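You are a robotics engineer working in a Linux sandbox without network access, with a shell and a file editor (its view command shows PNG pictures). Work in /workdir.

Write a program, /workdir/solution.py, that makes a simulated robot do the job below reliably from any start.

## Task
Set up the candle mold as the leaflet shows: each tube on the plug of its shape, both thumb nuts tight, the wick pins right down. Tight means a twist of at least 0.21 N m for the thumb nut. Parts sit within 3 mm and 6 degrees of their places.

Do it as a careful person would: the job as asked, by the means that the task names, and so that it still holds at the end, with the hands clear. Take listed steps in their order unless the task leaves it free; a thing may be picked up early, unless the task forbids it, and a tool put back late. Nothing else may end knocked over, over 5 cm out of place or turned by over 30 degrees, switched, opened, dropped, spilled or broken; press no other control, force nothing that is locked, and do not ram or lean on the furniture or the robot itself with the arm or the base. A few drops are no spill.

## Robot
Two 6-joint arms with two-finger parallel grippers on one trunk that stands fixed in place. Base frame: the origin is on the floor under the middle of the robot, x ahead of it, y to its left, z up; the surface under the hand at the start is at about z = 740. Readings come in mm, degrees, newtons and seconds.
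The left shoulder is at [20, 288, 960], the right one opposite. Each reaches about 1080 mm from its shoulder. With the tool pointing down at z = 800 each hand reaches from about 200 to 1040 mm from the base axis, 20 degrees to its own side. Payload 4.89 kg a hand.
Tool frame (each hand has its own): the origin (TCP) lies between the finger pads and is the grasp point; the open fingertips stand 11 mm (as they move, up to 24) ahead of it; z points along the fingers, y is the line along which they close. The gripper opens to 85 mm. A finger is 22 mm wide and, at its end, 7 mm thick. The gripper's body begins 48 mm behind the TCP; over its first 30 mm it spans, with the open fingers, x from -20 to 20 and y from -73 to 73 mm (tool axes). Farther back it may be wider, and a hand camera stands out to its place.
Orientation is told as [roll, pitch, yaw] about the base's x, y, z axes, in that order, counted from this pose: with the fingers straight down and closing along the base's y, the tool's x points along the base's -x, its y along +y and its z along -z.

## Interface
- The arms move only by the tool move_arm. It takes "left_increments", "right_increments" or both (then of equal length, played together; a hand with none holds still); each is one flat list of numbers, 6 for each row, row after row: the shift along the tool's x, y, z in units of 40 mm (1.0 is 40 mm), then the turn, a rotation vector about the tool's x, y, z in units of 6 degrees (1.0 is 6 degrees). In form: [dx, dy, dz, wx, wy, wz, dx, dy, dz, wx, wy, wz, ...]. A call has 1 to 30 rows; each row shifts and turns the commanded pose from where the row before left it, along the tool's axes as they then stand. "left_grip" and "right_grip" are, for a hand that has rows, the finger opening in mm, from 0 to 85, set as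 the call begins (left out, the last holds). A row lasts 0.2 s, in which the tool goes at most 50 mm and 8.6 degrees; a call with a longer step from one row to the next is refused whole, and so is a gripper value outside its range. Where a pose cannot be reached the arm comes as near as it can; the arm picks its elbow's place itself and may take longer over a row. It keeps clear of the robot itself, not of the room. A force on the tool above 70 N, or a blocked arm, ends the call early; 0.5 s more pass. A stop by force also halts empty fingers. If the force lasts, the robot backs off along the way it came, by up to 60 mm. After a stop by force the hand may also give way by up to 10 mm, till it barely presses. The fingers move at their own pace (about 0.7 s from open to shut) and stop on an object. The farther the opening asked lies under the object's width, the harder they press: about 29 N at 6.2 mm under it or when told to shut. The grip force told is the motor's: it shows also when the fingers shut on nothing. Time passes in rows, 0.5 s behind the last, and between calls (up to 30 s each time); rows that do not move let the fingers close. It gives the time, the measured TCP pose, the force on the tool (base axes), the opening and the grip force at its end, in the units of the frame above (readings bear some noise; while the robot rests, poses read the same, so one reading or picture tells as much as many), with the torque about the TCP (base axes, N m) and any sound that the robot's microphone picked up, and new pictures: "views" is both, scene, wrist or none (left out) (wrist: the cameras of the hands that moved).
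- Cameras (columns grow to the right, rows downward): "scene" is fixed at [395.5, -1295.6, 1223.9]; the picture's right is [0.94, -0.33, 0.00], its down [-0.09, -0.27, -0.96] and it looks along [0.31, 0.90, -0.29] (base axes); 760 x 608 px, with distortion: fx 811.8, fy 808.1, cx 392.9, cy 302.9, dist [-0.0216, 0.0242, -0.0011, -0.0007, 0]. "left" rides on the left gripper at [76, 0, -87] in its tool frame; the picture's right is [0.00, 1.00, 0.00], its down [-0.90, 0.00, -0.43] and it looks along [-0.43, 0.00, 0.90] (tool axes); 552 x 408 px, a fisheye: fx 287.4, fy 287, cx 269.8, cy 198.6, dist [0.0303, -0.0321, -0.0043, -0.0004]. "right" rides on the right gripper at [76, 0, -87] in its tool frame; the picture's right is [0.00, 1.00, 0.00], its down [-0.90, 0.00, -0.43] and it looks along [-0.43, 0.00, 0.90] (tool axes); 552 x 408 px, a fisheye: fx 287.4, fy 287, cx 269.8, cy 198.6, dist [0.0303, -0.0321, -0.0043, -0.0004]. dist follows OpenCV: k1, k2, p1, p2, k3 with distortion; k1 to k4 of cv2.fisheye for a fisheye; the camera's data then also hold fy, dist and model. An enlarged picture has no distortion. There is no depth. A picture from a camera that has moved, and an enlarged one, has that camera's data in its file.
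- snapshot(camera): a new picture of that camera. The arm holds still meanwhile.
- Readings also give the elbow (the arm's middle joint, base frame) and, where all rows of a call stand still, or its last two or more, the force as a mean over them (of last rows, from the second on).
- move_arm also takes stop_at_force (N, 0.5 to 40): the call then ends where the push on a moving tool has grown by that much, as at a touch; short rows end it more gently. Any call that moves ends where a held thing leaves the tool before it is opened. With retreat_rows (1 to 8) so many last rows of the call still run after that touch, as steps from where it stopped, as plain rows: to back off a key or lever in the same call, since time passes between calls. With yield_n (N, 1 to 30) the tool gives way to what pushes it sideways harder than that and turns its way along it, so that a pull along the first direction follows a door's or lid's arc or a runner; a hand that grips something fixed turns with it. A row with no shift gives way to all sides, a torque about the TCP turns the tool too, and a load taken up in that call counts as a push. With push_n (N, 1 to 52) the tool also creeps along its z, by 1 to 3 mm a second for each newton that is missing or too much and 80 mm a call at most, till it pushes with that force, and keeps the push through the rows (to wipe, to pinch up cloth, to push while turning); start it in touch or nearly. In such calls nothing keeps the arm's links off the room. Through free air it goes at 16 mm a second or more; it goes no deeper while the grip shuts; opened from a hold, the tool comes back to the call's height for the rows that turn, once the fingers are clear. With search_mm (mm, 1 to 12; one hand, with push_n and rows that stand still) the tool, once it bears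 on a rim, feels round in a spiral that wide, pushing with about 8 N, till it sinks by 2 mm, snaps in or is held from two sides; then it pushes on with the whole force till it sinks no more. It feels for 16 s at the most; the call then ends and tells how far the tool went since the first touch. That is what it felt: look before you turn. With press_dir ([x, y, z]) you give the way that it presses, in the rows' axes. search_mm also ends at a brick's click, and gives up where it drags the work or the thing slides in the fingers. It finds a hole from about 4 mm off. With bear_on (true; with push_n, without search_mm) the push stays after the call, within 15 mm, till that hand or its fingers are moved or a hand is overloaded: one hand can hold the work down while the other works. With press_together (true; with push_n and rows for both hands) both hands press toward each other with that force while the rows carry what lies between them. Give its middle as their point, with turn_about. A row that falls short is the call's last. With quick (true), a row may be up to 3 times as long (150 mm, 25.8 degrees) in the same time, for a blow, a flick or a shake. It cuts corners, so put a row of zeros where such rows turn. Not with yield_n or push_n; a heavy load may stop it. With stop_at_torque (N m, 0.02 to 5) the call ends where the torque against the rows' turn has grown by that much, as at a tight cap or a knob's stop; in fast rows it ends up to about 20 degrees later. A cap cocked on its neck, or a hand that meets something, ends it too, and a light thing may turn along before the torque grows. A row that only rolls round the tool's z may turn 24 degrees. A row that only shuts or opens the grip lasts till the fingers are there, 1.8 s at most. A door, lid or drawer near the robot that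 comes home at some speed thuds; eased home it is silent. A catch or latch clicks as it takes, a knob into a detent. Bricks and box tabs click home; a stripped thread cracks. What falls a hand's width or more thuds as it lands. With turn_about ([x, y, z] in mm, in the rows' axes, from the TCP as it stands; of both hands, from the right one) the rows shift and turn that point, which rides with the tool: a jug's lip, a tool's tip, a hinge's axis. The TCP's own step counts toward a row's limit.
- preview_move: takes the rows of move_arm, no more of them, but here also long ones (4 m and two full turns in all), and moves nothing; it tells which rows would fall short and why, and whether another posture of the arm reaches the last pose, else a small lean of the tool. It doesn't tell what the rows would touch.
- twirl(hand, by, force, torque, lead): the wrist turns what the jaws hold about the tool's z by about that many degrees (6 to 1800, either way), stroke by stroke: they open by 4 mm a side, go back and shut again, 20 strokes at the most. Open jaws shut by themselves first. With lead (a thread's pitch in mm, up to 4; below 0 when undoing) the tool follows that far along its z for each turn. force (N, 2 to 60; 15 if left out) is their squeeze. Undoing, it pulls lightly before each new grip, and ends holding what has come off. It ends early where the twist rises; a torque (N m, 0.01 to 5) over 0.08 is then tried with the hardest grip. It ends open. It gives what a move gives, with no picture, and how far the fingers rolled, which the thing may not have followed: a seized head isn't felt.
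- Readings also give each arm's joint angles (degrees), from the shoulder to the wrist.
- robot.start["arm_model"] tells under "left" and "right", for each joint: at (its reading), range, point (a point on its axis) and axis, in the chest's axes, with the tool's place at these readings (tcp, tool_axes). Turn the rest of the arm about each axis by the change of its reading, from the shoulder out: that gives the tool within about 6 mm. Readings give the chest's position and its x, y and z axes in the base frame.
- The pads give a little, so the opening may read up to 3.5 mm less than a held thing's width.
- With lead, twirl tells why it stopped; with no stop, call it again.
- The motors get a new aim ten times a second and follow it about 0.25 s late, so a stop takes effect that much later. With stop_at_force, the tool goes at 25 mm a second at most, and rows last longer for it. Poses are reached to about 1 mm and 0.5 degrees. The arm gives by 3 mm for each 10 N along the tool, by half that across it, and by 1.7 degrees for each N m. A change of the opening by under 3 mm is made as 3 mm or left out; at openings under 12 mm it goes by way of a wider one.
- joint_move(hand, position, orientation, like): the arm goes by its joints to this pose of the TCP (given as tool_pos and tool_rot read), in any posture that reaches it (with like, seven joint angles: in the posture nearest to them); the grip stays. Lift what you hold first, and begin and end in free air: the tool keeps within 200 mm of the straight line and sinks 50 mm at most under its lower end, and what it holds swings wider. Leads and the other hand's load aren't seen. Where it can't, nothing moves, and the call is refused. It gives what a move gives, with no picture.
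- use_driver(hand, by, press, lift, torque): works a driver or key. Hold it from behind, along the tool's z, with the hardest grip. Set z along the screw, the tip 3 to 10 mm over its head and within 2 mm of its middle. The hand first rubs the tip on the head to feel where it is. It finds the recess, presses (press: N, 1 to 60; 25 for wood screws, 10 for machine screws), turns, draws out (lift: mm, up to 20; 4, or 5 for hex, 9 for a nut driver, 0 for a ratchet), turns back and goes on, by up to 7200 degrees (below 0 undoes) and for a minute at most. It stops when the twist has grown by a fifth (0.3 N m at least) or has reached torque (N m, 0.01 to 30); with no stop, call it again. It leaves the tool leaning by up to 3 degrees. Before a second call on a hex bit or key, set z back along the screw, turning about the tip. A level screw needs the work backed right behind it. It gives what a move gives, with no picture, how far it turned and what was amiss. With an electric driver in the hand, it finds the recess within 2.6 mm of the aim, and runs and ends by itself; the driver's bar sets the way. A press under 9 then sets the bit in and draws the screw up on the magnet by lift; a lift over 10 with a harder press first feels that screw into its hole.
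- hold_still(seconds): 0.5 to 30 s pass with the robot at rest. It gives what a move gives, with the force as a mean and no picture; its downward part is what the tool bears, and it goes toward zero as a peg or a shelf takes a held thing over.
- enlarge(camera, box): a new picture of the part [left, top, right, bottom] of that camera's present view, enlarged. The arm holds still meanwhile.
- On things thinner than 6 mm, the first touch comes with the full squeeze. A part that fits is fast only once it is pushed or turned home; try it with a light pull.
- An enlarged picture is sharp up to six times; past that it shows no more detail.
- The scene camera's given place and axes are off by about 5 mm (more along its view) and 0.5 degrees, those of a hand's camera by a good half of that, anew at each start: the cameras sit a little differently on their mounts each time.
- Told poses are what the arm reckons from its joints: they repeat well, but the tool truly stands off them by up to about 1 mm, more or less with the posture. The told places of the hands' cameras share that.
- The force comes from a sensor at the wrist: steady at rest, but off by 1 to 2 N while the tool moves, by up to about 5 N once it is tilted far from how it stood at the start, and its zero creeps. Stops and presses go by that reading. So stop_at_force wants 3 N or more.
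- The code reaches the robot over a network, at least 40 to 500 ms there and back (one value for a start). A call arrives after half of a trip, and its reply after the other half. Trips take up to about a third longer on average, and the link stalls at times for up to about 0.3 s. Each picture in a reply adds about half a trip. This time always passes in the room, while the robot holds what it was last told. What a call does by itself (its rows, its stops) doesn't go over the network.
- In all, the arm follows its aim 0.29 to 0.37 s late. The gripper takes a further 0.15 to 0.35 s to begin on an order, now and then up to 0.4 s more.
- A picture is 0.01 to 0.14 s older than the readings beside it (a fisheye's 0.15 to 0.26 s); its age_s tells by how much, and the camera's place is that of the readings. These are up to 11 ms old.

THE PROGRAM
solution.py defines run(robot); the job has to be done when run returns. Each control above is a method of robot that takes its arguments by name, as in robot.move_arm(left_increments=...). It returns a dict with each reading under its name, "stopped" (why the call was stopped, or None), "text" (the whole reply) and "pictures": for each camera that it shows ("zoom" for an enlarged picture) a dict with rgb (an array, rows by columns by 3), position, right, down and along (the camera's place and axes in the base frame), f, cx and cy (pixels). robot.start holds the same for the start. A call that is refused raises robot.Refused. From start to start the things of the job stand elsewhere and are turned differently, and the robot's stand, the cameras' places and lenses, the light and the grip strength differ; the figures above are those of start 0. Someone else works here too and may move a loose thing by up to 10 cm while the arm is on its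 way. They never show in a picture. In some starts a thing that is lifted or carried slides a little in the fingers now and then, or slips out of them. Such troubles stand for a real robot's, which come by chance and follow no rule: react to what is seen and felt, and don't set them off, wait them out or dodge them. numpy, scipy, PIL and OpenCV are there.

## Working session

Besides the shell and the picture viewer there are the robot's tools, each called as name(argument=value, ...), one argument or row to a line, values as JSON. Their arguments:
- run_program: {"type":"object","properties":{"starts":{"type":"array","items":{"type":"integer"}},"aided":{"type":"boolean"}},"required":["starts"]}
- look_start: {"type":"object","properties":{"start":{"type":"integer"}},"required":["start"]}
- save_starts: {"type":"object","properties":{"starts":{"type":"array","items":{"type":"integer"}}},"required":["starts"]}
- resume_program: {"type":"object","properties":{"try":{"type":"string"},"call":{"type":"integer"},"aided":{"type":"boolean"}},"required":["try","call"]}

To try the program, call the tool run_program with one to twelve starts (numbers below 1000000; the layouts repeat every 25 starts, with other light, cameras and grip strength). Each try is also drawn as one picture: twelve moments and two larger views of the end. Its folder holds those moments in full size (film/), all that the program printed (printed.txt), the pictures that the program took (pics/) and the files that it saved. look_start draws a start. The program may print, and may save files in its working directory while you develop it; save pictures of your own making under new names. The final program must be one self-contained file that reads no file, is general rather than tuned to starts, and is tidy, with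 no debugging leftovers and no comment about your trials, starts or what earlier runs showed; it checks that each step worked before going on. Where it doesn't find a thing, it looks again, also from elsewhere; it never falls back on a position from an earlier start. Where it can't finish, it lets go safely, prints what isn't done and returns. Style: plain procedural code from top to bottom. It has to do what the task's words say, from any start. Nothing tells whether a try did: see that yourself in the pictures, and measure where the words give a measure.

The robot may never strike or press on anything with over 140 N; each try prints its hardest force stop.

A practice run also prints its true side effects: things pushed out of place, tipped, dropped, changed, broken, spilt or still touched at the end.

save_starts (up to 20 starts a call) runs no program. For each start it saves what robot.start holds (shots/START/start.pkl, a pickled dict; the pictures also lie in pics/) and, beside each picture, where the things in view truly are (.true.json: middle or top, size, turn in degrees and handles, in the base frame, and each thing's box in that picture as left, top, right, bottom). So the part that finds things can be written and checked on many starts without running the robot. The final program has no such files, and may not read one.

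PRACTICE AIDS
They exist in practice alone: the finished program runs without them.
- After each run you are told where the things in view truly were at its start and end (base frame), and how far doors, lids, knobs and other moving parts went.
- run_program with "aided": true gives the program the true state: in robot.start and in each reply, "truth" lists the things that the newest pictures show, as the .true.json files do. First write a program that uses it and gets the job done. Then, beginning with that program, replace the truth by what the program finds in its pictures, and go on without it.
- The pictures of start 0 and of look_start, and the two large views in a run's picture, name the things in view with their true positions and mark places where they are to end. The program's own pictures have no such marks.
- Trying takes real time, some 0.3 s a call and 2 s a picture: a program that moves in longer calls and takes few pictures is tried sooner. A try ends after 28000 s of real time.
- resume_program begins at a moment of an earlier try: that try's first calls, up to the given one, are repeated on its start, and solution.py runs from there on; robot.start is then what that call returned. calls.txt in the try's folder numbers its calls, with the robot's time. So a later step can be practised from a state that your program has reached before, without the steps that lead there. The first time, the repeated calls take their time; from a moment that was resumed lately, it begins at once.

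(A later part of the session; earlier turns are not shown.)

```bash
cd /workdir && cat src/80_job.py
```

```text
# ---------------------------------------------------------------- taking parts and putting them in place

def holds(hand, part):
    give = 25 if part.kind == "seal" else 3.5
    return state.readings[f"{hand}_grasp_force"] > 1.5 and -3.5 < part.width - gap_of(hand) < give


def plan_grip(part, hands):
    plan = choose_grip(part, hands)
    if np.isinf(plan.cost):
        part.where = "lost"
        state.misses.append(middle_of(part.kind, part.pose)[:3, 3])
        raise Trouble(f"the {NAMES[part.kind]} is out of reach")
    return plan


def sweep(part, hand, start):
    """Push a leaning plate sideways, so that it lies down; one that stands on edge tips only if the push rises."""
    across = level(part.pose)[:3, 1]
    way = across * np.sign(across @ (part.pose - start)[:3, 3])
    travel(hand, start, grip=0)
    move(hand, frame(55 * way + 30 * UP * (lean_of(part.pose) > 60)) @ start, step=10, stop_at_force=10)
    part.where = "lost"


def rise(hand):
    """Draw the load straight up.  One that has caught on something is put back rather than dragged off with it."""
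    part, start = state.held[hand], tool_of(hand)
    heights = np.arange(aloft(hand, start)[2, 3] - start[2, 3], 0, -5)
    goal = next((raised(start, height) for height in heights if reachable(hand, raised(start, height), 1)), start)
    stopped = move(hand, goal, step=8, stop_at_force=6)
    if stopped and holds(hand, part):
        lower(hand, start[2, 3] - 8, 12)
        part.pose, part.where = tool_of(hand) @ part.in_hand, "table"
        release(part)
    return stopped


def take(part):
    """Measure a part, close the fingers on it, lift it and look how it sits in them."""
    plan, seemed = plan_grip(part, HANDS), part.pose
    measure_loose(plan.hand, part, raised(part.pose @ plan.grip, 55))
    if fallen(part.pose) or norm(turn_of(inv(seemed) @ part.pose)) > 20:
        plan = plan_grip(part, [plan.hand])
    hand, grip, width = plan.hand, plan.grip, plan.width
    part.width = width
    tool = part.pose @ grip
    part.failed.append(grip)
    if not width:
        sweep(part, hand, tool)
        raise Trouble(f"the {NAMES[part.kind]} does not lie flat")
    travel(hand, raised(tool, 38), grip=opening(width))
    blocked = lower(hand, tool[2, 3], 5) > (7 if part.kind in TUBES else 2.5)
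    if not blocked:
        set_gap(hand, 0)
    if blocked or not holds(hand, part):
        set_gap(hand, opening(width))
        raise Trouble(f"the fingers did not close on the {NAMES[part.kind]}")
    part.in_hand, part.hand, part.where, part.tries = inv(grip), hand, "hand", 0
    if part.kind in TUBES and slant_of(part.in_hand) > 90:
        other_end_up = frame((0, 0, TUBE_HEIGHT), (180, 0, 0))
        part.pose, part.in_hand = part.pose @ other_end_up, part.in_hand @ other_end_up
    state.held[hand] = part
    if part.kind in PLATES and norm((part.pose - state.base.pose)[:2, 3]) < 10:
        # A plate that sits askew on the studs comes free once it is level.
        move(hand, standing(*part.pose[:3, 3], yaw_of(part.pose)) @ grip, turn=1, stop_at_force=10)
    lift(hand, 8)
    if rise(hand):
        raise Trouble(f"the {NAMES[part.kind]} did not come up")
    travel(hand, aloft(hand, tool_of(hand)))
    measure_load(hand)
    on_tips = tips_on(part.kind, part.in_hand) > GRIP_ZONE[part.kind][0] + 4
    if part.kind in PLATES and on_tips and len(part.failed) == 1:
        lay_down(part, back=True)
        raise Trouble(f"the {NAMES[part.kind]} has slid to the fingertips")
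    part.failed = []


def release(part):
    state.held[part.hand] = None
    set_gap(part.hand, opening(part.width))
    lift(part.hand, 40)


def lay_down(part, back=False):
    """Set the held part on the table, on a free spot or back where it came from, and let go once it rests."""
    hand = part.hand
    tool = choose_spot(part) if may_be_laid(part.kind, part.in_hand) and not back else part.pose @ inv(part.in_hand)
    travel(hand, raised(tool, 25))
    lower(hand, tool[2, 3] - 8, 4)
    part.pose, part.where = tool_of(hand) @ part.in_hand, "table"
    release(part)


def hand_over(seal):
    """Hold the upturned seal on end and let the other hand take it from the side of the plugs."""
    giver, taker, held_at = seal.hand, OTHER[seal.hand], inv(seal.in_hand)
    facing_taker = frame((540, 0, 1070), (-90 if taker == "left" else 90, 0, 0))
    stand = min((facing_taker @ standing(0, 0, 0, end) for end in (-90, 90)), key=lambda stand: (stand @ held_at)[2, 2])
    beside = -25 * np.sign(apply(held_at, (0, 0, fingertip(seal.width)))[0])
    grip = min((raised(grip_on("seal", beside, spin, 45), -4) for spin in spins("seal")),
               key=lambda grip: (stand @ grip)[2, 2])
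    travel(giver, raised(tool_of(giver), stand[2, 3] - tool_of(giver)[2, 3]))
    stopped = move(giver, stand @ held_at, step=25, turn=6, rest=1)
    if not stopped:
        stopped = move(taker, stand @ grip @ frame((0, 0, -70)), step=25, turn=6, rest=1, grip=opening(seal.width))
    match = measure(taker, "seal", stand @ squash_of(seal), (5, 5, 5, 3, 3, 3), 8)
    if stopped or match.share < 0.3 or move(taker, match.pose @ inv(squash_of(seal)) @ grip, step=10, stop_at_force=6):
        raise Trouble("the seal could not be handed over")
    set_gap(taker, 0)
    if not holds(taker, seal):
        raise Trouble("the fingers did not close on the seal")
    seal.hand, seal.in_hand, state.held[giver], state.held[taker] = taker, inv(grip), None, seal
    set_gap(giver, 85)
    park(giver)
    measure_load(taker)


def wiggle(hand, radius, twist):
    """Circle and twist the load under a light push, so that it drops past the edge on which it has caught."""
    centre = tool_of(hand)
    goals = [frame(centre[:3, 3] + radius * np.array([np.cos(phase), np.sin(phase), 0]),
                   (0, 0, twist * np.sin(2 * phase))) @ frame(-centre[:3, 3]) @ centre
             for phase in np.linspace(0, 2 * np.pi, 25)[1:]]
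    move(hand, *goals, centre, push_n=4, press_dir=(-centre[2, :3]).tolist())


def true_up(part, spin):
    """Look how a plate on the studs has shifted in the fingers, and bring it level and in line with them again."""
    measure_load(part.hand)
    height = apply(inv(state.base.pose) @ tool_of(part.hand) @ part.in_hand, STUD_ENDS)[:, 2].max()
    move(part.hand, place_of(part, spin, height) @ inv(part.in_hand), turn=1, stop_at_force=8)


def feed_down(part, spin):
    """Lower the held part to its seat, working it past what it catches on."""
    hand, kind = part.hand, part.kind
    idle = force_on(hand)
    for radius in (0.8, 0.8, 0.8, 1.4, 1.4, 2.0) * (2 if kind == "pin" else 1) + (None,):
        short = lower(hand, tool_to_seat(part, spin, part.in_hand)[2, 3] - 6, 5) - 6
        if not holds(hand, part):
            part.pose = raised(tool_of(hand) @ part.in_hand, -short)
            raise Trouble(f"the {NAMES[kind]} left the fingers")
        if short < {"bar": 2, "pin": 3}.get(kind, 4.5):
            return
        if not radius:
            break
        wiggle(hand, radius, 0.9 if kind in PLATES else 0)
        side_push = (force_on(hand) - idle)[:2]
        if kind in PLATES and holds(hand, part):
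            true_up(part, spin)
        elif kind == "pin" and norm(side_push) > 2:
            # A pin that is held beside its hole binds in it, and pushes the hand the way it has to go.
            move(hand, frame((*unit(side_push) * 1.5, 5)) @ tool_of(hand))
    raise Trouble(f"the {NAMES[kind]} did not go down")


def gauge_pin(part, place):
    """Measure a held pin against the bare table, and feel on the bar how far it stands out of the fingers."""
    hand, (along, across) = part.hand, state.base.pose[:3, :2].T
    hover = place @ inv(part.in_hand)
    along, across = along * np.sign(along @ -outward_of(hand, hover)), across * np.sign(across @ -hover[:3, 0])
    far, near = (raised(frame(across * aside) @ hover, 25) for aside in (70, -125))
    travel(hand, far if reachable(hand, far) else within_reach(hand, near, 3))
    view = measure_load(hand)
    beside = frame(along * 12) @ place @ inv(part.in_hand)
    travel(hand, raised(beside, 4))
    if lower(hand, beside[2, 3] - 18, 3, step=2) < 1:
        raise Trouble("the wick pin's point did not meet the bar")
    error = (tool_of(hand) @ part.in_hand)[2, 3] - state.base.pose[2, 3] - ENTRY["pin"]
    lift(hand, 8)
    guess = raised(view.tool @ part.in_hand, -error)
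    part.in_hand = inv(view.tool) @ best_fit("whole pin", [guess], [view], (4, 4, 0.3, 2, 2, 0.01), 6, guess).pose


def put(part, spin):
    """Lower the held part onto its place and let go of it there."""
    hand, kind = part.hand, part.kind
    probes = STUD_ENDS if kind in PLATES else np.zeros((1, 3))

    def tool_at(height):
        return place_of(part, spin, height) @ inv(part.in_hand)

    hover = ENTRY[kind] + 8
    target = next(other for other in state.parts if other.kind == "bar") if kind == "pin" else state.base
    measure_target(hand, target, tool_at(hover), apply(place_of(part, spin, hover), probes))
    if kind == "pin":
        gauge_pin(part, place_of(part, spin, hover))
    else:
        travel(hand, within_reach(hand, tool_at(hover + 25 * (kind in TUBES)), 3))
        measure_load(hand)
    settle(hand, tool_at(hover), apply(part.in_hand, probes))
    feed_down(part, spin)
    part.pose, part.where = place_of(part, spin, SEAT[kind]), "mold"
    release(part)


def inspect(part):
    """Look whether a part that was let go sits in its place."""
    hand = part.hand
    slack = (1, 1, 5, 0.5, 0.5, 0.01) if part.kind in ("pin", "nut") else (2, 2, 4, 3, 2, 2)
    match = measure(hand, part.kind, part.pose, slack, 6, screens=screens_for(hand, tool_of(hand), part))
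    offset = inv(part.pose) @ match.pose
    if match.share < 0.35:
        part.where = "lost"
    elif norm(offset[:3, 3]) > 3 or lean_of(offset) > (1.5 if part.kind in PLATES else 4):
        part.pose, part.where = match.pose, "table"
    if part.where != "mold":
        raise Trouble(f"the {NAMES[part.kind]} does not sit in its place")


def recover():
    """After a trouble: note what has left the fingers, and lift the hands clear."""
    for hand in HANDS:
        part = state.held[hand]
        if part and holds(hand, part):
            rise(hand)
        if state.held[hand] and not holds(hand, part):
            part.where, state.held[hand] = "lost", None
        if not state.held[hand] and state.readings[f"{hand}_grasp_force"] > 1.5:
            set_gap(hand, opening(gap_of(hand)))
        move(hand, aloft(hand, tool_of(hand)), step=10, turn=3)


def persist(step, *arguments):
    """Do a step; after a trouble get clear, look again where need be, and try anew."""
    for attempts_left in reversed(range(12)):
        try:
            if state.stale:
                find_parts()
            return step(*arguments)
        except Trouble:
            if not attempts_left:
                raise
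            recover()


def next_part(parts):
    """Of one step's parts, the first that is not yet in place; one that is hemmed in waits for the others."""
    waiting = [part for part in parts if part.where != "mold"]
    for part in waiting:
        if part.where == "hand":
            return part
    if any(part.where == "lost" for part in waiting):
        find_parts()
    seen = [part for part in waiting if part.where == "table"]
    if not seen:
        raise Trouble(f"a {NAMES[waiting[0].kind]} is not to be seen")
    return next((part for part in seen if choose_grip(part).cost < COLLISION), seen[0])


def install(parts):
    """Bring one more part to its place; one that has fallen over is first turned up again, grip by grip."""
    part = next_part(parts)
    for _ in range(4):
        if part.where == "table":
            take(part)
        if part.kind == "seal" and slant_of(part.in_hand) > 90:
            hand_over(part)
        spin = placing(part.hand, part, part.in_hand)[1]
        part.tries += 1
        if spin is not None and part.tries <= 3:
            put(part, spin)
            return inspect(part)
        lay_down(part)
    raise Trouble(f"the {NAMES[part.kind]} cannot be brought to its place")


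# ---------------------------------------------------------------- the thumb nuts

PITCH, NUT_SEAT = 1.25, SEAT["bar"] + BAR_HEIGHT
SNUG, TIGHT_ENOUGH, TIGHT = 0.12, 0.235, 0.32


def swing(hand, grip, angle, step, **options):
    """Turn the hand clockwise about the axis of the nut that it holds by this grip."""
    nut, before = inv(grip), tool_of(hand)
    if lean_of(grip) > 1:
        options["turn_about"], step = nut[:3, 3].tolist(), min(step, 8)
    count = int(np.ceil(abs(angle) / step))
    stopped = play(hand, [[0, 0, 0, *nut[:3, 2].round(6) * -angle / count]] * count, **options)
    if stopped and "torque" not in stopped:
        raise Trouble(stopped)
    return (turn_of(before @ inv(tool_of(hand)))[2] + 20) % 360 - 20, bool(stopped)


def twist_on(hand, nut):
    """The wrist's torque reading about a nut's axis."""
    lever = (tool_of(hand)[:3, 3] - nut.pose[:3, 3]) / 1000
    return state.readings[f"{hand}_torque"][2] + np.cross(lever, force_on(hand))[2]


def measure_nut(hand, nut):
    """Measure a nut on its stud, and tell how far it is from the bar."""
    match = measure(hand, "nut", nut.pose, (3, 3, 3, 0.3, 0.3, 0.01), 5, margin=10)
    if match.share < 0.4:
        state.stale = True
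        raise Trouble("a nut is not where it was seen")
    nut.pose = match.pose
    return nut.pose[2, 3] - state.base.pose[2, 3] - NUT_SEAT


def approach_nut(nut):
    hand, grip, stroke = choose_swing(nut)
    travel(hand, aloft(hand, standing(*nut.pose[:3, 3]) @ grip), grip=WIDTH["nut"] + PLAY)
    return hand, grip, stroke


def grasp_nut(hand, grip, nut):
    """Close the fingers on a nut, and tell the torque reading from just before."""
    start = standing(*nut.pose[:3, 3]) @ grip
    if tool_of(hand)[2, 3] > start[2, 3] + 8:
        move(hand, raised(start, 22), step=10, turn=3)
    settle(hand, start, inv(grip)[None, :3, 3])
    idle = twist_on(hand, nut)
    set_gap(hand, 0)
    if not holds(hand, nut):
        raise Trouble("the fingers did not close on a nut")
    return idle


def run_down(nut, clearance):
    """Screw a nut down till it is that near the bar, or snug on it."""
    hand, grip, stroke = approach_nut(nut)
    for _ in range(int(3000 / stroke) + 4):
        left_over = measure_nut(hand, nut)
        if clearance and left_over < clearance + 0.4:
            return lift(hand, 25)
        grasp_nut(hand, grip, nut)
        angle = min(stroke, (left_over - clearance) / PITCH * 360) if clearance else stroke
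        angle, resisted = swing(hand, grip, angle, 24, yield_n=3, stop_at_torque=SNUG)
        set_gap(hand, WIDTH["nut"] + 9)
        if resisted and left_over - angle / 360 * PITCH < 2:
            return lift(hand, 25)
        swing(hand, grip, -angle, 24)
    raise Trouble("a nut does not come down")


def tighten(nut):
    """Turn a nut on in short steps till it stands the full twist, or the fingers slip on it once it is tight enough."""
    hand, grip, stroke = approach_nut(nut)
    peak, step = 0.0, 13.0
    for _ in range(int(1000 / stroke) + 2):
        measure_nut(hand, nut)
        idle, angle, done = grasp_nut(hand, grip, nut), 0.0, False
        while not done and angle < stroke - 5:
            step = min(step, stroke - angle)
            swing(hand, grip, step, 16, yield_n=3)
            twist = twist_on(hand, nut) - idle
            angle, peak = angle + step, max(peak, twist)
            done = twist > TIGHT or (peak > TIGHT_ENOUGH and twist < peak - 0.15)
            step = np.clip((TIGHT_ENOUGH - peak) * 400, 13, 47)
        set_gap(hand, WIDTH["nut"] + 9)
        if done:
            return lift(hand, 25)
        swing(hand, grip, -angle, 24)
    raise Trouble("a nut does not get tight")


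def clamp(first, second):
    """Bring the nuts down and tighten them by turns, so that the bar stays level."""
    persist(run_down, first, 2)
    persist(run_down, second, 0)
    for nut in (first, second, first):
        persist(tighten, nut)


# ---------------------------------------------------------------- the job

def begin(robot):
    state.robot, state.readings = robot, dict(robot.start)
    state.mount = {hand: np.eye(4) for hand in HANDS}
    state.held = dict.fromkeys(HANDS)
    state.lens = {hand: make_view(robot.start["pictures"][hand], tool_of(hand), 85, np.eye(4)) for hand in HANDS}
    state.calibrated, state.surveys, state.stale = set(), 0, True
    state.pin_holes, state.misses = [], []
    state.base = SimpleNamespace(kind="base", order=0, where="mold", pose=np.eye(4))
    places = [("seal", 0), *((tube, 0) for tube in TUBES), ("bar", 0), ("nut", -STUD_X), ("nut", STUD_X),
              *(("pin", x) for x in PLUG_X.values())]
    state.parts = [SimpleNamespace(kind=kind, order=order, slot=slot, where="lost", pose=np.eye(4), failed=[],
                                   width=WIDTH[kind])
                   for order, (kind, slot) in enumerate(places, 1)]


def let_go():
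    """Put down whatever is still held, and take both hands clear of the work."""
    for hand in HANDS:
        try:
            recover()
            if state.held[hand]:
                lay_down(state.held[hand])
        except (Trouble, state.robot.Refused) as trouble:
            print(f"Could not put down what the {hand} hand holds: {trouble}")
    for hand in HANDS:
        park(hand)


def run(robot):
    begin(robot)
    seal, tubes, bar, nuts, pins = ([part for part in state.parts if part.kind in kinds]
                                    for kinds in (["seal"], TUBES, ["bar"], ["nut"], ["pin"]))
    tight = False
    try:
        for parts in (seal, tubes, bar, nuts):
            for _ in parts:
                persist(install, parts)
        clamp(*nuts)
        tight = True
        for _ in pins:
            persist(install, pins)
        print("The mold is set up.")
    except (Trouble, robot.Refused) as trouble:
        missing = ", ".join(NAMES[part.kind] for part in state.parts if part.where != "mold") or "nothing"
        print(f"Stopped: {trouble}. Not in place: {missing}. The thumb nuts are {'' if tight else 'not '}tight.")
    let_go()
```

```bash
cd /workdir && cat src/50_arm.py; cat dev/dbg.py; cat dev/t_tip.py; cat dev/e1.py; cat dev/inject.py
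```

```text
# ---------------------------------------------------------------- moving the arms

SIDE_LIMIT = 550.0  # The wrist stays on this side of the table's left edge, where a wall may stand.

state = SimpleNamespace()


class Trouble(Exception):
    """A step went otherwise than planned."""


def call(control, **arguments):
    reply = getattr(state.robot, control)(**arguments)
    state.readings.update(reply)
    return reply


def play(hand, rows, **options):
    """Play rows of shifts (mm) and turns (degrees), and tell why the arm stopped short, if it did."""
    for first in range(0, len(rows), 30):
        options[f"{hand}_increments"] = (np.array(rows[first:first + 30]) / (40, 40, 40, 6, 6, 6)).ravel().tolist()
        stopped = call("move_arm", **options)["stopped"]
        if stopped:
            return stopped
    return None


def tool_of(hand):
    pose = frame(state.readings[f"{hand}_tool_pos"])
    pose[:3, :3] = Rotation.from_euler("xyz", state.readings[f"{hand}_tool_rot"], degrees=True).as_matrix()
    return pose @ frame(turn=(0, 180, 0))


def gap_of(hand):
    return state.readings[f"{hand}_finger_gap"]


def force_on(hand):
    return np.array(state.readings[f"{hand}_contact_force"])


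def posture(hand, tool):
    """The arm at a tool pose: the reach it has to spare, the angle of its last joint, points along its wrist."""
    side = 1 if hand == "left" else -1
    shoulder = np.array([60, 420 * side, 960])
    wrist = apply(tool, (0, 0, -242)) - shoulder
    radius = max(np.hypot(*wrist[:2]), 140)
    heading = np.arctan2(wrist[1], wrist[0]) + side * np.arcsin(134 / radius)
    across = np.array([-np.sin(heading), np.cos(heading), 0])
    outward = unit(np.cross(tool[:3, 2], across))
    links = wrist + np.array([(0, 0), (-100, 0), (-100, 67 * side), (-100, 134 * side)]) @ (outward, across)
    return SimpleNamespace(spare=817 - norm(links[-1]), wrist=links + shoulder,
                           last_joint=np.degrees(np.arctan2(outward @ tool[:3, 1], -outward @ tool[:3, 0])))


def reachable(hand, tool, spare=4):
    if tool[2, 2] > -0.45:
        return False
    arm = posture(hand, tool)
    return arm.spare > spare and abs(arm.last_joint) < 168 and arm.wrist[:, 1].max() < SIDE_LIMIT


def path_between(hand, start, goal, step, turn):
    """Evenly spaced tool poses along a straight line, spinning the way round that the last joint allows."""
    ends = []
    for pose in (start, goal):
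        axis = np.cross(UP, -pose[:3, 2])
        lean = unit(axis) * np.degrees(np.arctan2(norm(axis), -pose[2, 2]))
        ends.append(np.concatenate([pose[:3, 3], lean, [yaw_of(frame(turn=-lean) @ pose) + 180]]))
    change = ends[1] - ends[0]
    wrist_turn = posture(hand, goal).last_joint - posture(hand, start).last_joint
    change[6] = wrap(change[6] + wrist_turn) - wrist_turn
    count = int(np.ceil(max(norm(change[:3]) / step, (norm(change[3:6]) + abs(change[6])) / turn, 1)))
    stages = [ends[0] + change * i / count for i in range(count + 1)]
    return [frame(stage[:3], stage[3:6]) @ pointing_down(0, 0, 0, stage[6]) for stage in stages]


def move(hand, *goals, step=40, turn=8, rest=0, grip=None, **options):
    """Take the tool through these poses, and tell why it stopped short, if it did."""
    poses = [tool_of(hand)]
    for goal in goals:
        poses += path_between(hand, poses[-1], goal, step, turn)[1:]
    changes = [inv(before) @ after for before, after in zip(poses, poses[1:])]
    if grip is not None:
        options[f"{hand}_grip"] = float(grip)
    return play(hand, [[*change[:3, 3], *turn_of(change)] for change in changes] + [[0] * 6] * rest, **options)


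def snapshot(hand):
    picture = state.robot.snapshot(camera=hand)["pictures"][hand]
    return make_view(picture, tool_of(hand), gap_of(hand), state.mount[hand])


def lens_view(hand, tool, gap):
    """What the hand camera would take in from a tool pose; its image is not a new one."""
    view = SimpleNamespace(**vars(state.lens[hand]))
    view.camera = tool @ state.mount[hand] @ inv(view.tool) @ view.camera
    view.tool, view.screens = tool, gripper_blocks(tool, gap)
    return view


def close_view(hand, points, margin=8.0, screens=()):
    """An enlarged picture of those points that are in sight, with a margin in mm round them."""
    view = lens_view(hand, tool_of(hand), gap_of(hand))
    points = points[in_sight(view, points, 2, screens)]
    if not len(points):
        return snapshot(hand)
    pixels, size = project(view, points), np.array(view.image.shape[1::-1])
    border = margin * view.focal[0] / norm(points - view.camera[:3, 3], axis=1).min()
    side = np.clip(np.ptp(pixels, axis=0).max() + 2 * border, 92, 300)
    corner = np.clip((pixels.min(axis=0) + pixels.max(axis=0) - side) / 2, 0, size - side)
    picture = state.robot.enlarge(camera=hand, box=[int(v) for v in (*corner, *corner + side)])["pictures"]["zoom"]
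    return make_view(picture, tool_of(hand), gap_of(hand), state.mount[hand])


def load_blocks(hand, tool):
    """The blocks of the part in this hand, if there is one, at a tool pose."""
    part = state.held[hand]
    return solids(part.kind, tool @ part.in_hand) if part else []


def outward_of(hand, tool):
    """The level direction in which the arm stretches to a tool pose."""
    return unit(tool[:3, 3] * (1, 1, 0) - (60, 420 if hand == "left" else -420, 0))


def leaned(hand, tool, lean):
    """The tool pose with its wrist leaned toward the arm, which lets it reach farther."""
    return frame(tool[:3, 3], np.cross(outward_of(hand, tool), UP) * lean) @ frame(-tool[:3, 3]) @ tool


def aloft(hand, tool):
    """The pose above a tool pose at which hand and load clear everything; it leans if need be."""
    for lean in range(0, 35, 4):
        pose = leaned(hand, tool, lean)
        lowest = bottom_of(gripper_blocks(pose, 0) + load_blocks(hand, pose))
        pose = raised(pose, max(0, TABLE + STUD_TOP + (28 if state.held[hand] else 18) - lowest))
        if posture(hand, pose).spare > 4:
            break
    return pose


def travel(hand, goal, grip=None):
    """Go up, across and down to a pose, feeling for obstacles on the way down; a short step is made straight."""
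    if tool_of(OTHER[hand])[0, 3] > 450:
        park(OTHER[hand])
    above, stopped = aloft(hand, goal), None
    near = norm((goal - tool_of(hand))[:2, 3]) < 12 and norm(turn_of(inv(goal) @ tool_of(hand))) < 10
    if not near:
        stopped = move(hand, aloft(hand, tool_of(hand)), above, step=25, rest=1, grip=grip)
    if not stopped and (near or norm(above - goal) > 0.01):
        stopped = move(hand, goal, step=10, turn=3, rest=1, grip=grip, stop_at_force=8)
    if stopped:
        raise Trouble(stopped)


def park(hand):
    move(hand, aloft(hand, tool_of(hand)), pointing_down(400, 480 if hand == "left" else -480, 1080))


def set_gap(hand, gap):
    move(hand, grip=gap, rest=1)


def settle(hand, goal, probes):
    """Bring the probes (tool frame) right over their places; the arm only takes steps of 1 mm and 0.5 degrees."""
    for attempt in range(10):
        tool = tool_of(hand)
        miss = apply(goal, probes) - apply(tool, probes)
        askew = abs(turn_of(goal @ inv(tool))).max() > 0.3 + 0.03 * attempt
        if not askew and norm(miss[:, :2], axis=1).max() < 0.4 + 0.05 * attempt and abs(miss[:, 2]).max() < 2:
            return
        stopped = move(hand, goal if askew else frame(miss.mean(axis=0)) @ tool, step=10, turn=3, stop_at_force=8)
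        if stopped:
            raise Trouble(stopped)


def lower(hand, height, force, step=10):
    """Go straight down till the TCP is at a height or the hand feels a push, and tell how far it fell short."""
    tool = tool_of(hand)
    move(hand, raised(tool, height - tool[2, 3]), step=step, stop_at_force=force)
    return tool_of(hand)[2, 3] - height


def lift(hand, height):
    stopped = move(hand, raised(tool_of(hand), height), step=8)
    if stopped:
        raise Trouble(stopped)


# ================= development only
import pickle, os, time, traceback
np.set_printoptions(precision=2, suppress=True, linewidth=170)
import builtins
_log=open('log.txt','w')
def print(*a,**k): builtins.print(*a,file=_log,flush=True)
say=builtins.print
DBG = SimpleNamespace(pics=[], fits=[], n=0, calls=0)
def pr(T): return np.r_[T[:3,3], Rotation.from_matrix(T[:3,:3]).as_euler('xyz',degrees=True)].round(2)
_make_view = make_view
def make_view(picture, tool, gap, mount):
    v=_make_view(picture, tool, gap, mount); v.idx=len(DBG.pics)
    DBG.pics.append(({k:(cv2.imencode('.png',a)[1] if k=='rgb' else a) for k,a in picture.items()},tool,gap,mount.copy()))
    return v
_fit = fit
def fit(kind, guess, views, slack, reach, about=None, screens=(), mount_slack=None):
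    m=_fit(kind, guess, views, slack, reach, about, screens, mount_slack)
    DBG.fits.append(dict(kind=kind,guess=guess,views=[v.idx for v in views],slack=slack,reach=reach,about=about,screens=screens,mount_slack=mount_slack,pose=m.pose,share=m.share,mount=m.mount))
    m.no=len(DBG.fits)-1;m.idx=[v.idx for v in views];m.guess=guess
    return m
_call = call
def call(control, **a):
    r=_call(control, **a); DBG.calls+=1
    h=a.get('hand') or ('left' if 'left_increments' in a else 'right')
    if r.get('stopped') or control!='move_arm' or 'push_n' in a or (h+"_grip" in a and len(a[h+"_increments"])==6):
        print(f"    t{r['clock']:.0f} {control} {h}",{k:v for k,v in a.items() if 'incr' not in k and k!='hand'},r[h+'_tool_pos'],'F',r[h+'_contact_force'],'M',r[h+'_torque'],'gap',r[h+'_finger_gap'],r[h+'_grasp_force'],(r['stopped'] or '')[:110])
        if control!='move_arm' or 'search_mm' in a: print('      text:',' | '.join(l for l in r['text'].split('\n') if not l.startswith(('left_','right_','chest','clock')))[:500])
    return r
DBG.marks={}
class Counting:
    def __init__(s,r): s.r=r; s.start=r.start; s.Refused=r.Refused
    def __getattr__(s,n):
        def f(**k):
            DBG.n+=1; return getattr(s.r,n)(**k)
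        return f
def mark(name):
    DBG.marks[DBG.n]=pickle.dumps({k:v for k,v in vars(state).items() if k not in('robot','readings','lens')})
    DBG.lens={h:dict(vars(v),image=v.image.shape) for h,v in state.lens.items()}
    print(f'== mark {DBG.n} {name} t={state.readings["clock"]:.0f} real={time.time()-DBG.t0:.0f}')
def restore(robot,blob):
    import base64
    n,st,lens=pickle.loads(base64.b64decode(blob));DBG.n=n
    vars(state).update(pickle.loads(st));state.robot=robot;state.readings=dict(robot.start)
    state.lens={h:SimpleNamespace(**dict(v,image=np.zeros(v['image'],np.float32))) for h,v in lens.items()}
    if 'right_tool_pos' not in state.readings: call('hold_still',seconds=.5)
def dump():
    pickle.dump(dict(pics=DBG.pics,fits=DBG.fits,marks=DBG.marks,lens=getattr(DBG,'lens',None)),open('log.pkl','wb'))
def guarded(f):
    def run(robot):
        DBG.t0=time.time()
        try: f(Counting(robot))
        except Exception: print(traceback.format_exc());say(traceback.format_exc()[-150:])
        finally: dump()
    return run
class Trouble(Trouble):
    def __init__(s,t): print(f'  TROUBLE t{state.readings["clock"]:.0f} n{DBG.n}',t[:120]);say(f't{state.readings["clock"]:.0f}',t.split('hand): ')[-1].replace('the ','')[:36],end=' | '); super().__init__(t)
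def _wrap(name,after=None,before=None):
    f=globals()[name]
    def g(*a,**k):
        if before: before(*a)
        r=f(*a,**k)
        if after: after(r,*a)
        return r
    globals()[name]=g
def _rel(h): return pr(inv(state.base.pose)@tool_of(h)@state.held[h].in_hand)
_wrap('plan_grip',lambda r,p,*a:print(p.kind,'grip',round(r.cost,1),r.hand,r.width,pr(p.pose@r.grip)))
_wrap('measure_load',lambda r,h:print('  in hand',pr(state.held[h].in_hand),'gap',gap_of(h),state.readings[h+'_grasp_force']))
_wrap('feed_down',lambda r,p,z:print('  touch',_rel(p.hand)),lambda p,z:print('  hover',_rel(p.hand)))
_wrap('true_up',lambda r,p,z:print('  trued',_rel(p.hand)))
_wrap('sweep',None,lambda *a:say('SWEEP',end=' | '))
_wrap('gauge_pin',lambda r,p,*a:print('  gauged',pr(p.in_hand)))
_wrap('measure_nut',lambda r,h,n:print(f'  left {r:.2f}'))
_wrap('swing',lambda r,h,g,a,s:a>0 and print(f'  swing {a:.0f} -> {r[0]:.0f} {r[1]}',state.readings[h+'_torque'],state.readings[h+'_contact_force']))
_wrap('grasp_nut',lambda r,h,g,n:print(f'  idle {r:.2f} now {twist_on(h,n):.2f}'))
_wrap('tighten',lambda r,n:print(f'  TIGHTENED {n.slot}'))
_wrap('best_fit',lambda m,k,g,*a:print(f'    fit#{m.no} {k} pics{m.idx} share {m.share:.2f}',pr(m.pose),'d',pr(inv(g[0])@m.pose)))
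_wrap('find_parts',lambda r:print('  found',' '.join(f'{p.kind}:{p.where}'+(str(pr(p.pose).round()) if fallen(p.pose) else '') for p in state.parts if p.where!='mold')))
_wrap('choose_spot',lambda r,p:(print('  spot',pr(r),pr(r@p.in_hand)),say('lay',p.kind,end=' | ')))
_wrap('install',None,lambda p:mark(p[0].kind))
_wrap('clamp',None,lambda *a:mark('clamp'))
_run=run
def full(robot):
    if not BLOB: return _run(robot)
    global begin
    restore(robot,BLOB)
    state.stale=state.stale or not hasattr(state,'room')
    for p in state.parts: vars(p).setdefault('tries',0);vars(p).setdefault('width',WIDTH[p.kind])
    begin=lambda r:None
    _install=install
    globals()['install']=lambda ps:all(p.where=='mold' for p in ps) or _install(ps)
    if all(p.where=='mold' for p in state.parts if p.kind=='nut') and getattr(DBG,'skip_clamp',1): globals()['clamp']=lambda *a:None
    _run(robot)
def print(*a,**k):
    builtins.print(*a,file=_log,flush=True)
    if str(a[0]).startswith(('Stopped:','The mold','Could not')): say(*a)

import sys,time;sys.path.insert(0,'dev')
from draw import *
import draw
out=[]
for r in sorted(glob.glob('runs/05[134]_*'))[int(sys.argv[1])::2]:
    L=log(r[5:]);by={}
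    for n,F in enumerate(L['fits']):
        if F['kind']=='whole pin' and abs(F['slack'][0]-3)<1e-6 or F['kind']=='whole pin' and abs(F['slack'][0]-1.5)<1e-6: by.setdefault(F['views'][0],[]).append(F)
    for i,Fs in by.items():
        v=make_view(*getpic(L,i));old=max(Fs,key=lambda F:F['share']);g0=Fs[0]['guess'];tool=v.tool
        head=tool.copy();head[:3,3]=middle_of('pin',g0)[:3,3]
        ms=[fit('whole pin',raised(head@frame(turn=(0,t,0))@inv(head)@g0,-s),[v],np.array((3,1,3,3,3,1))*k,6*k,tool) for t in (0,-4,4,-8,8,-12,12) for s in (0,5) for k in (1,.5)]
        m=max(ms,key=lambda m:m.share)
        eye=v.camera[:3,3];d=np.degrees(np.arccos(min(1,unit(m.pose[:3,3]-eye)@unit(old['pose'][:3,3]-eye))))*2.6
        print(r[5:],i,f"old {old['share']:.2f} new {m.share:.2f} tip {d:.1f}mm slant {slant_of(inv(tool)@m.pose):.0f}",flush=True)
        if d>1: out.append((r[5:],i,old['pose'],m.pose,old['share'],m.share))
pickle.dump(out,open(f'/tmp/tip{sys.argv[1]}.pkl','wb'))
run=guarded(full)
# development only: drop parts at random
def _inject():
    ml=globals()['measure_load'];done=set();R=SimpleNamespace(rng=None)
    P={'seal':.4,'bar':.4,'nut':.6,'pin':.5}
    def g(hand):
        part=state.held[hand]
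        if R.rng is None: R.rng=np.random.default_rng(int(state.base.pose[0,3]*100))
        rng=R.rng
        if part.order not in done:
            done.add(part.order)
            if rng.random()<P.get(part.kind,.35):
                t=tool_of(hand);low=(t@part.in_hand)[2,3]-TABLE
                if rng.random()<.55:
                    move(hand,raised(t,rng.uniform(50,150)-low),step=15);how='near'
                    if part.kind in('nut',*TUBES): move(hand,leaned(hand,tool_of(hand),rng.uniform(0,30)))
                else:
                    f=rng.uniform(.1,.8);d=(place_of(part,0,0)[:3,3]-t[:3,3])*(f,f,0)
                    move(hand,within_reach(hand,frame(d)@t),step=25);how='way%.1f'%f
                set_gap(hand,min(85,gap_of(hand)+8));set_gap(hand,0)
                raise Trouble(f'DROP {part.kind} {how}')
        return ml(hand)
    globals()['measure_load']=g
_inject()
```

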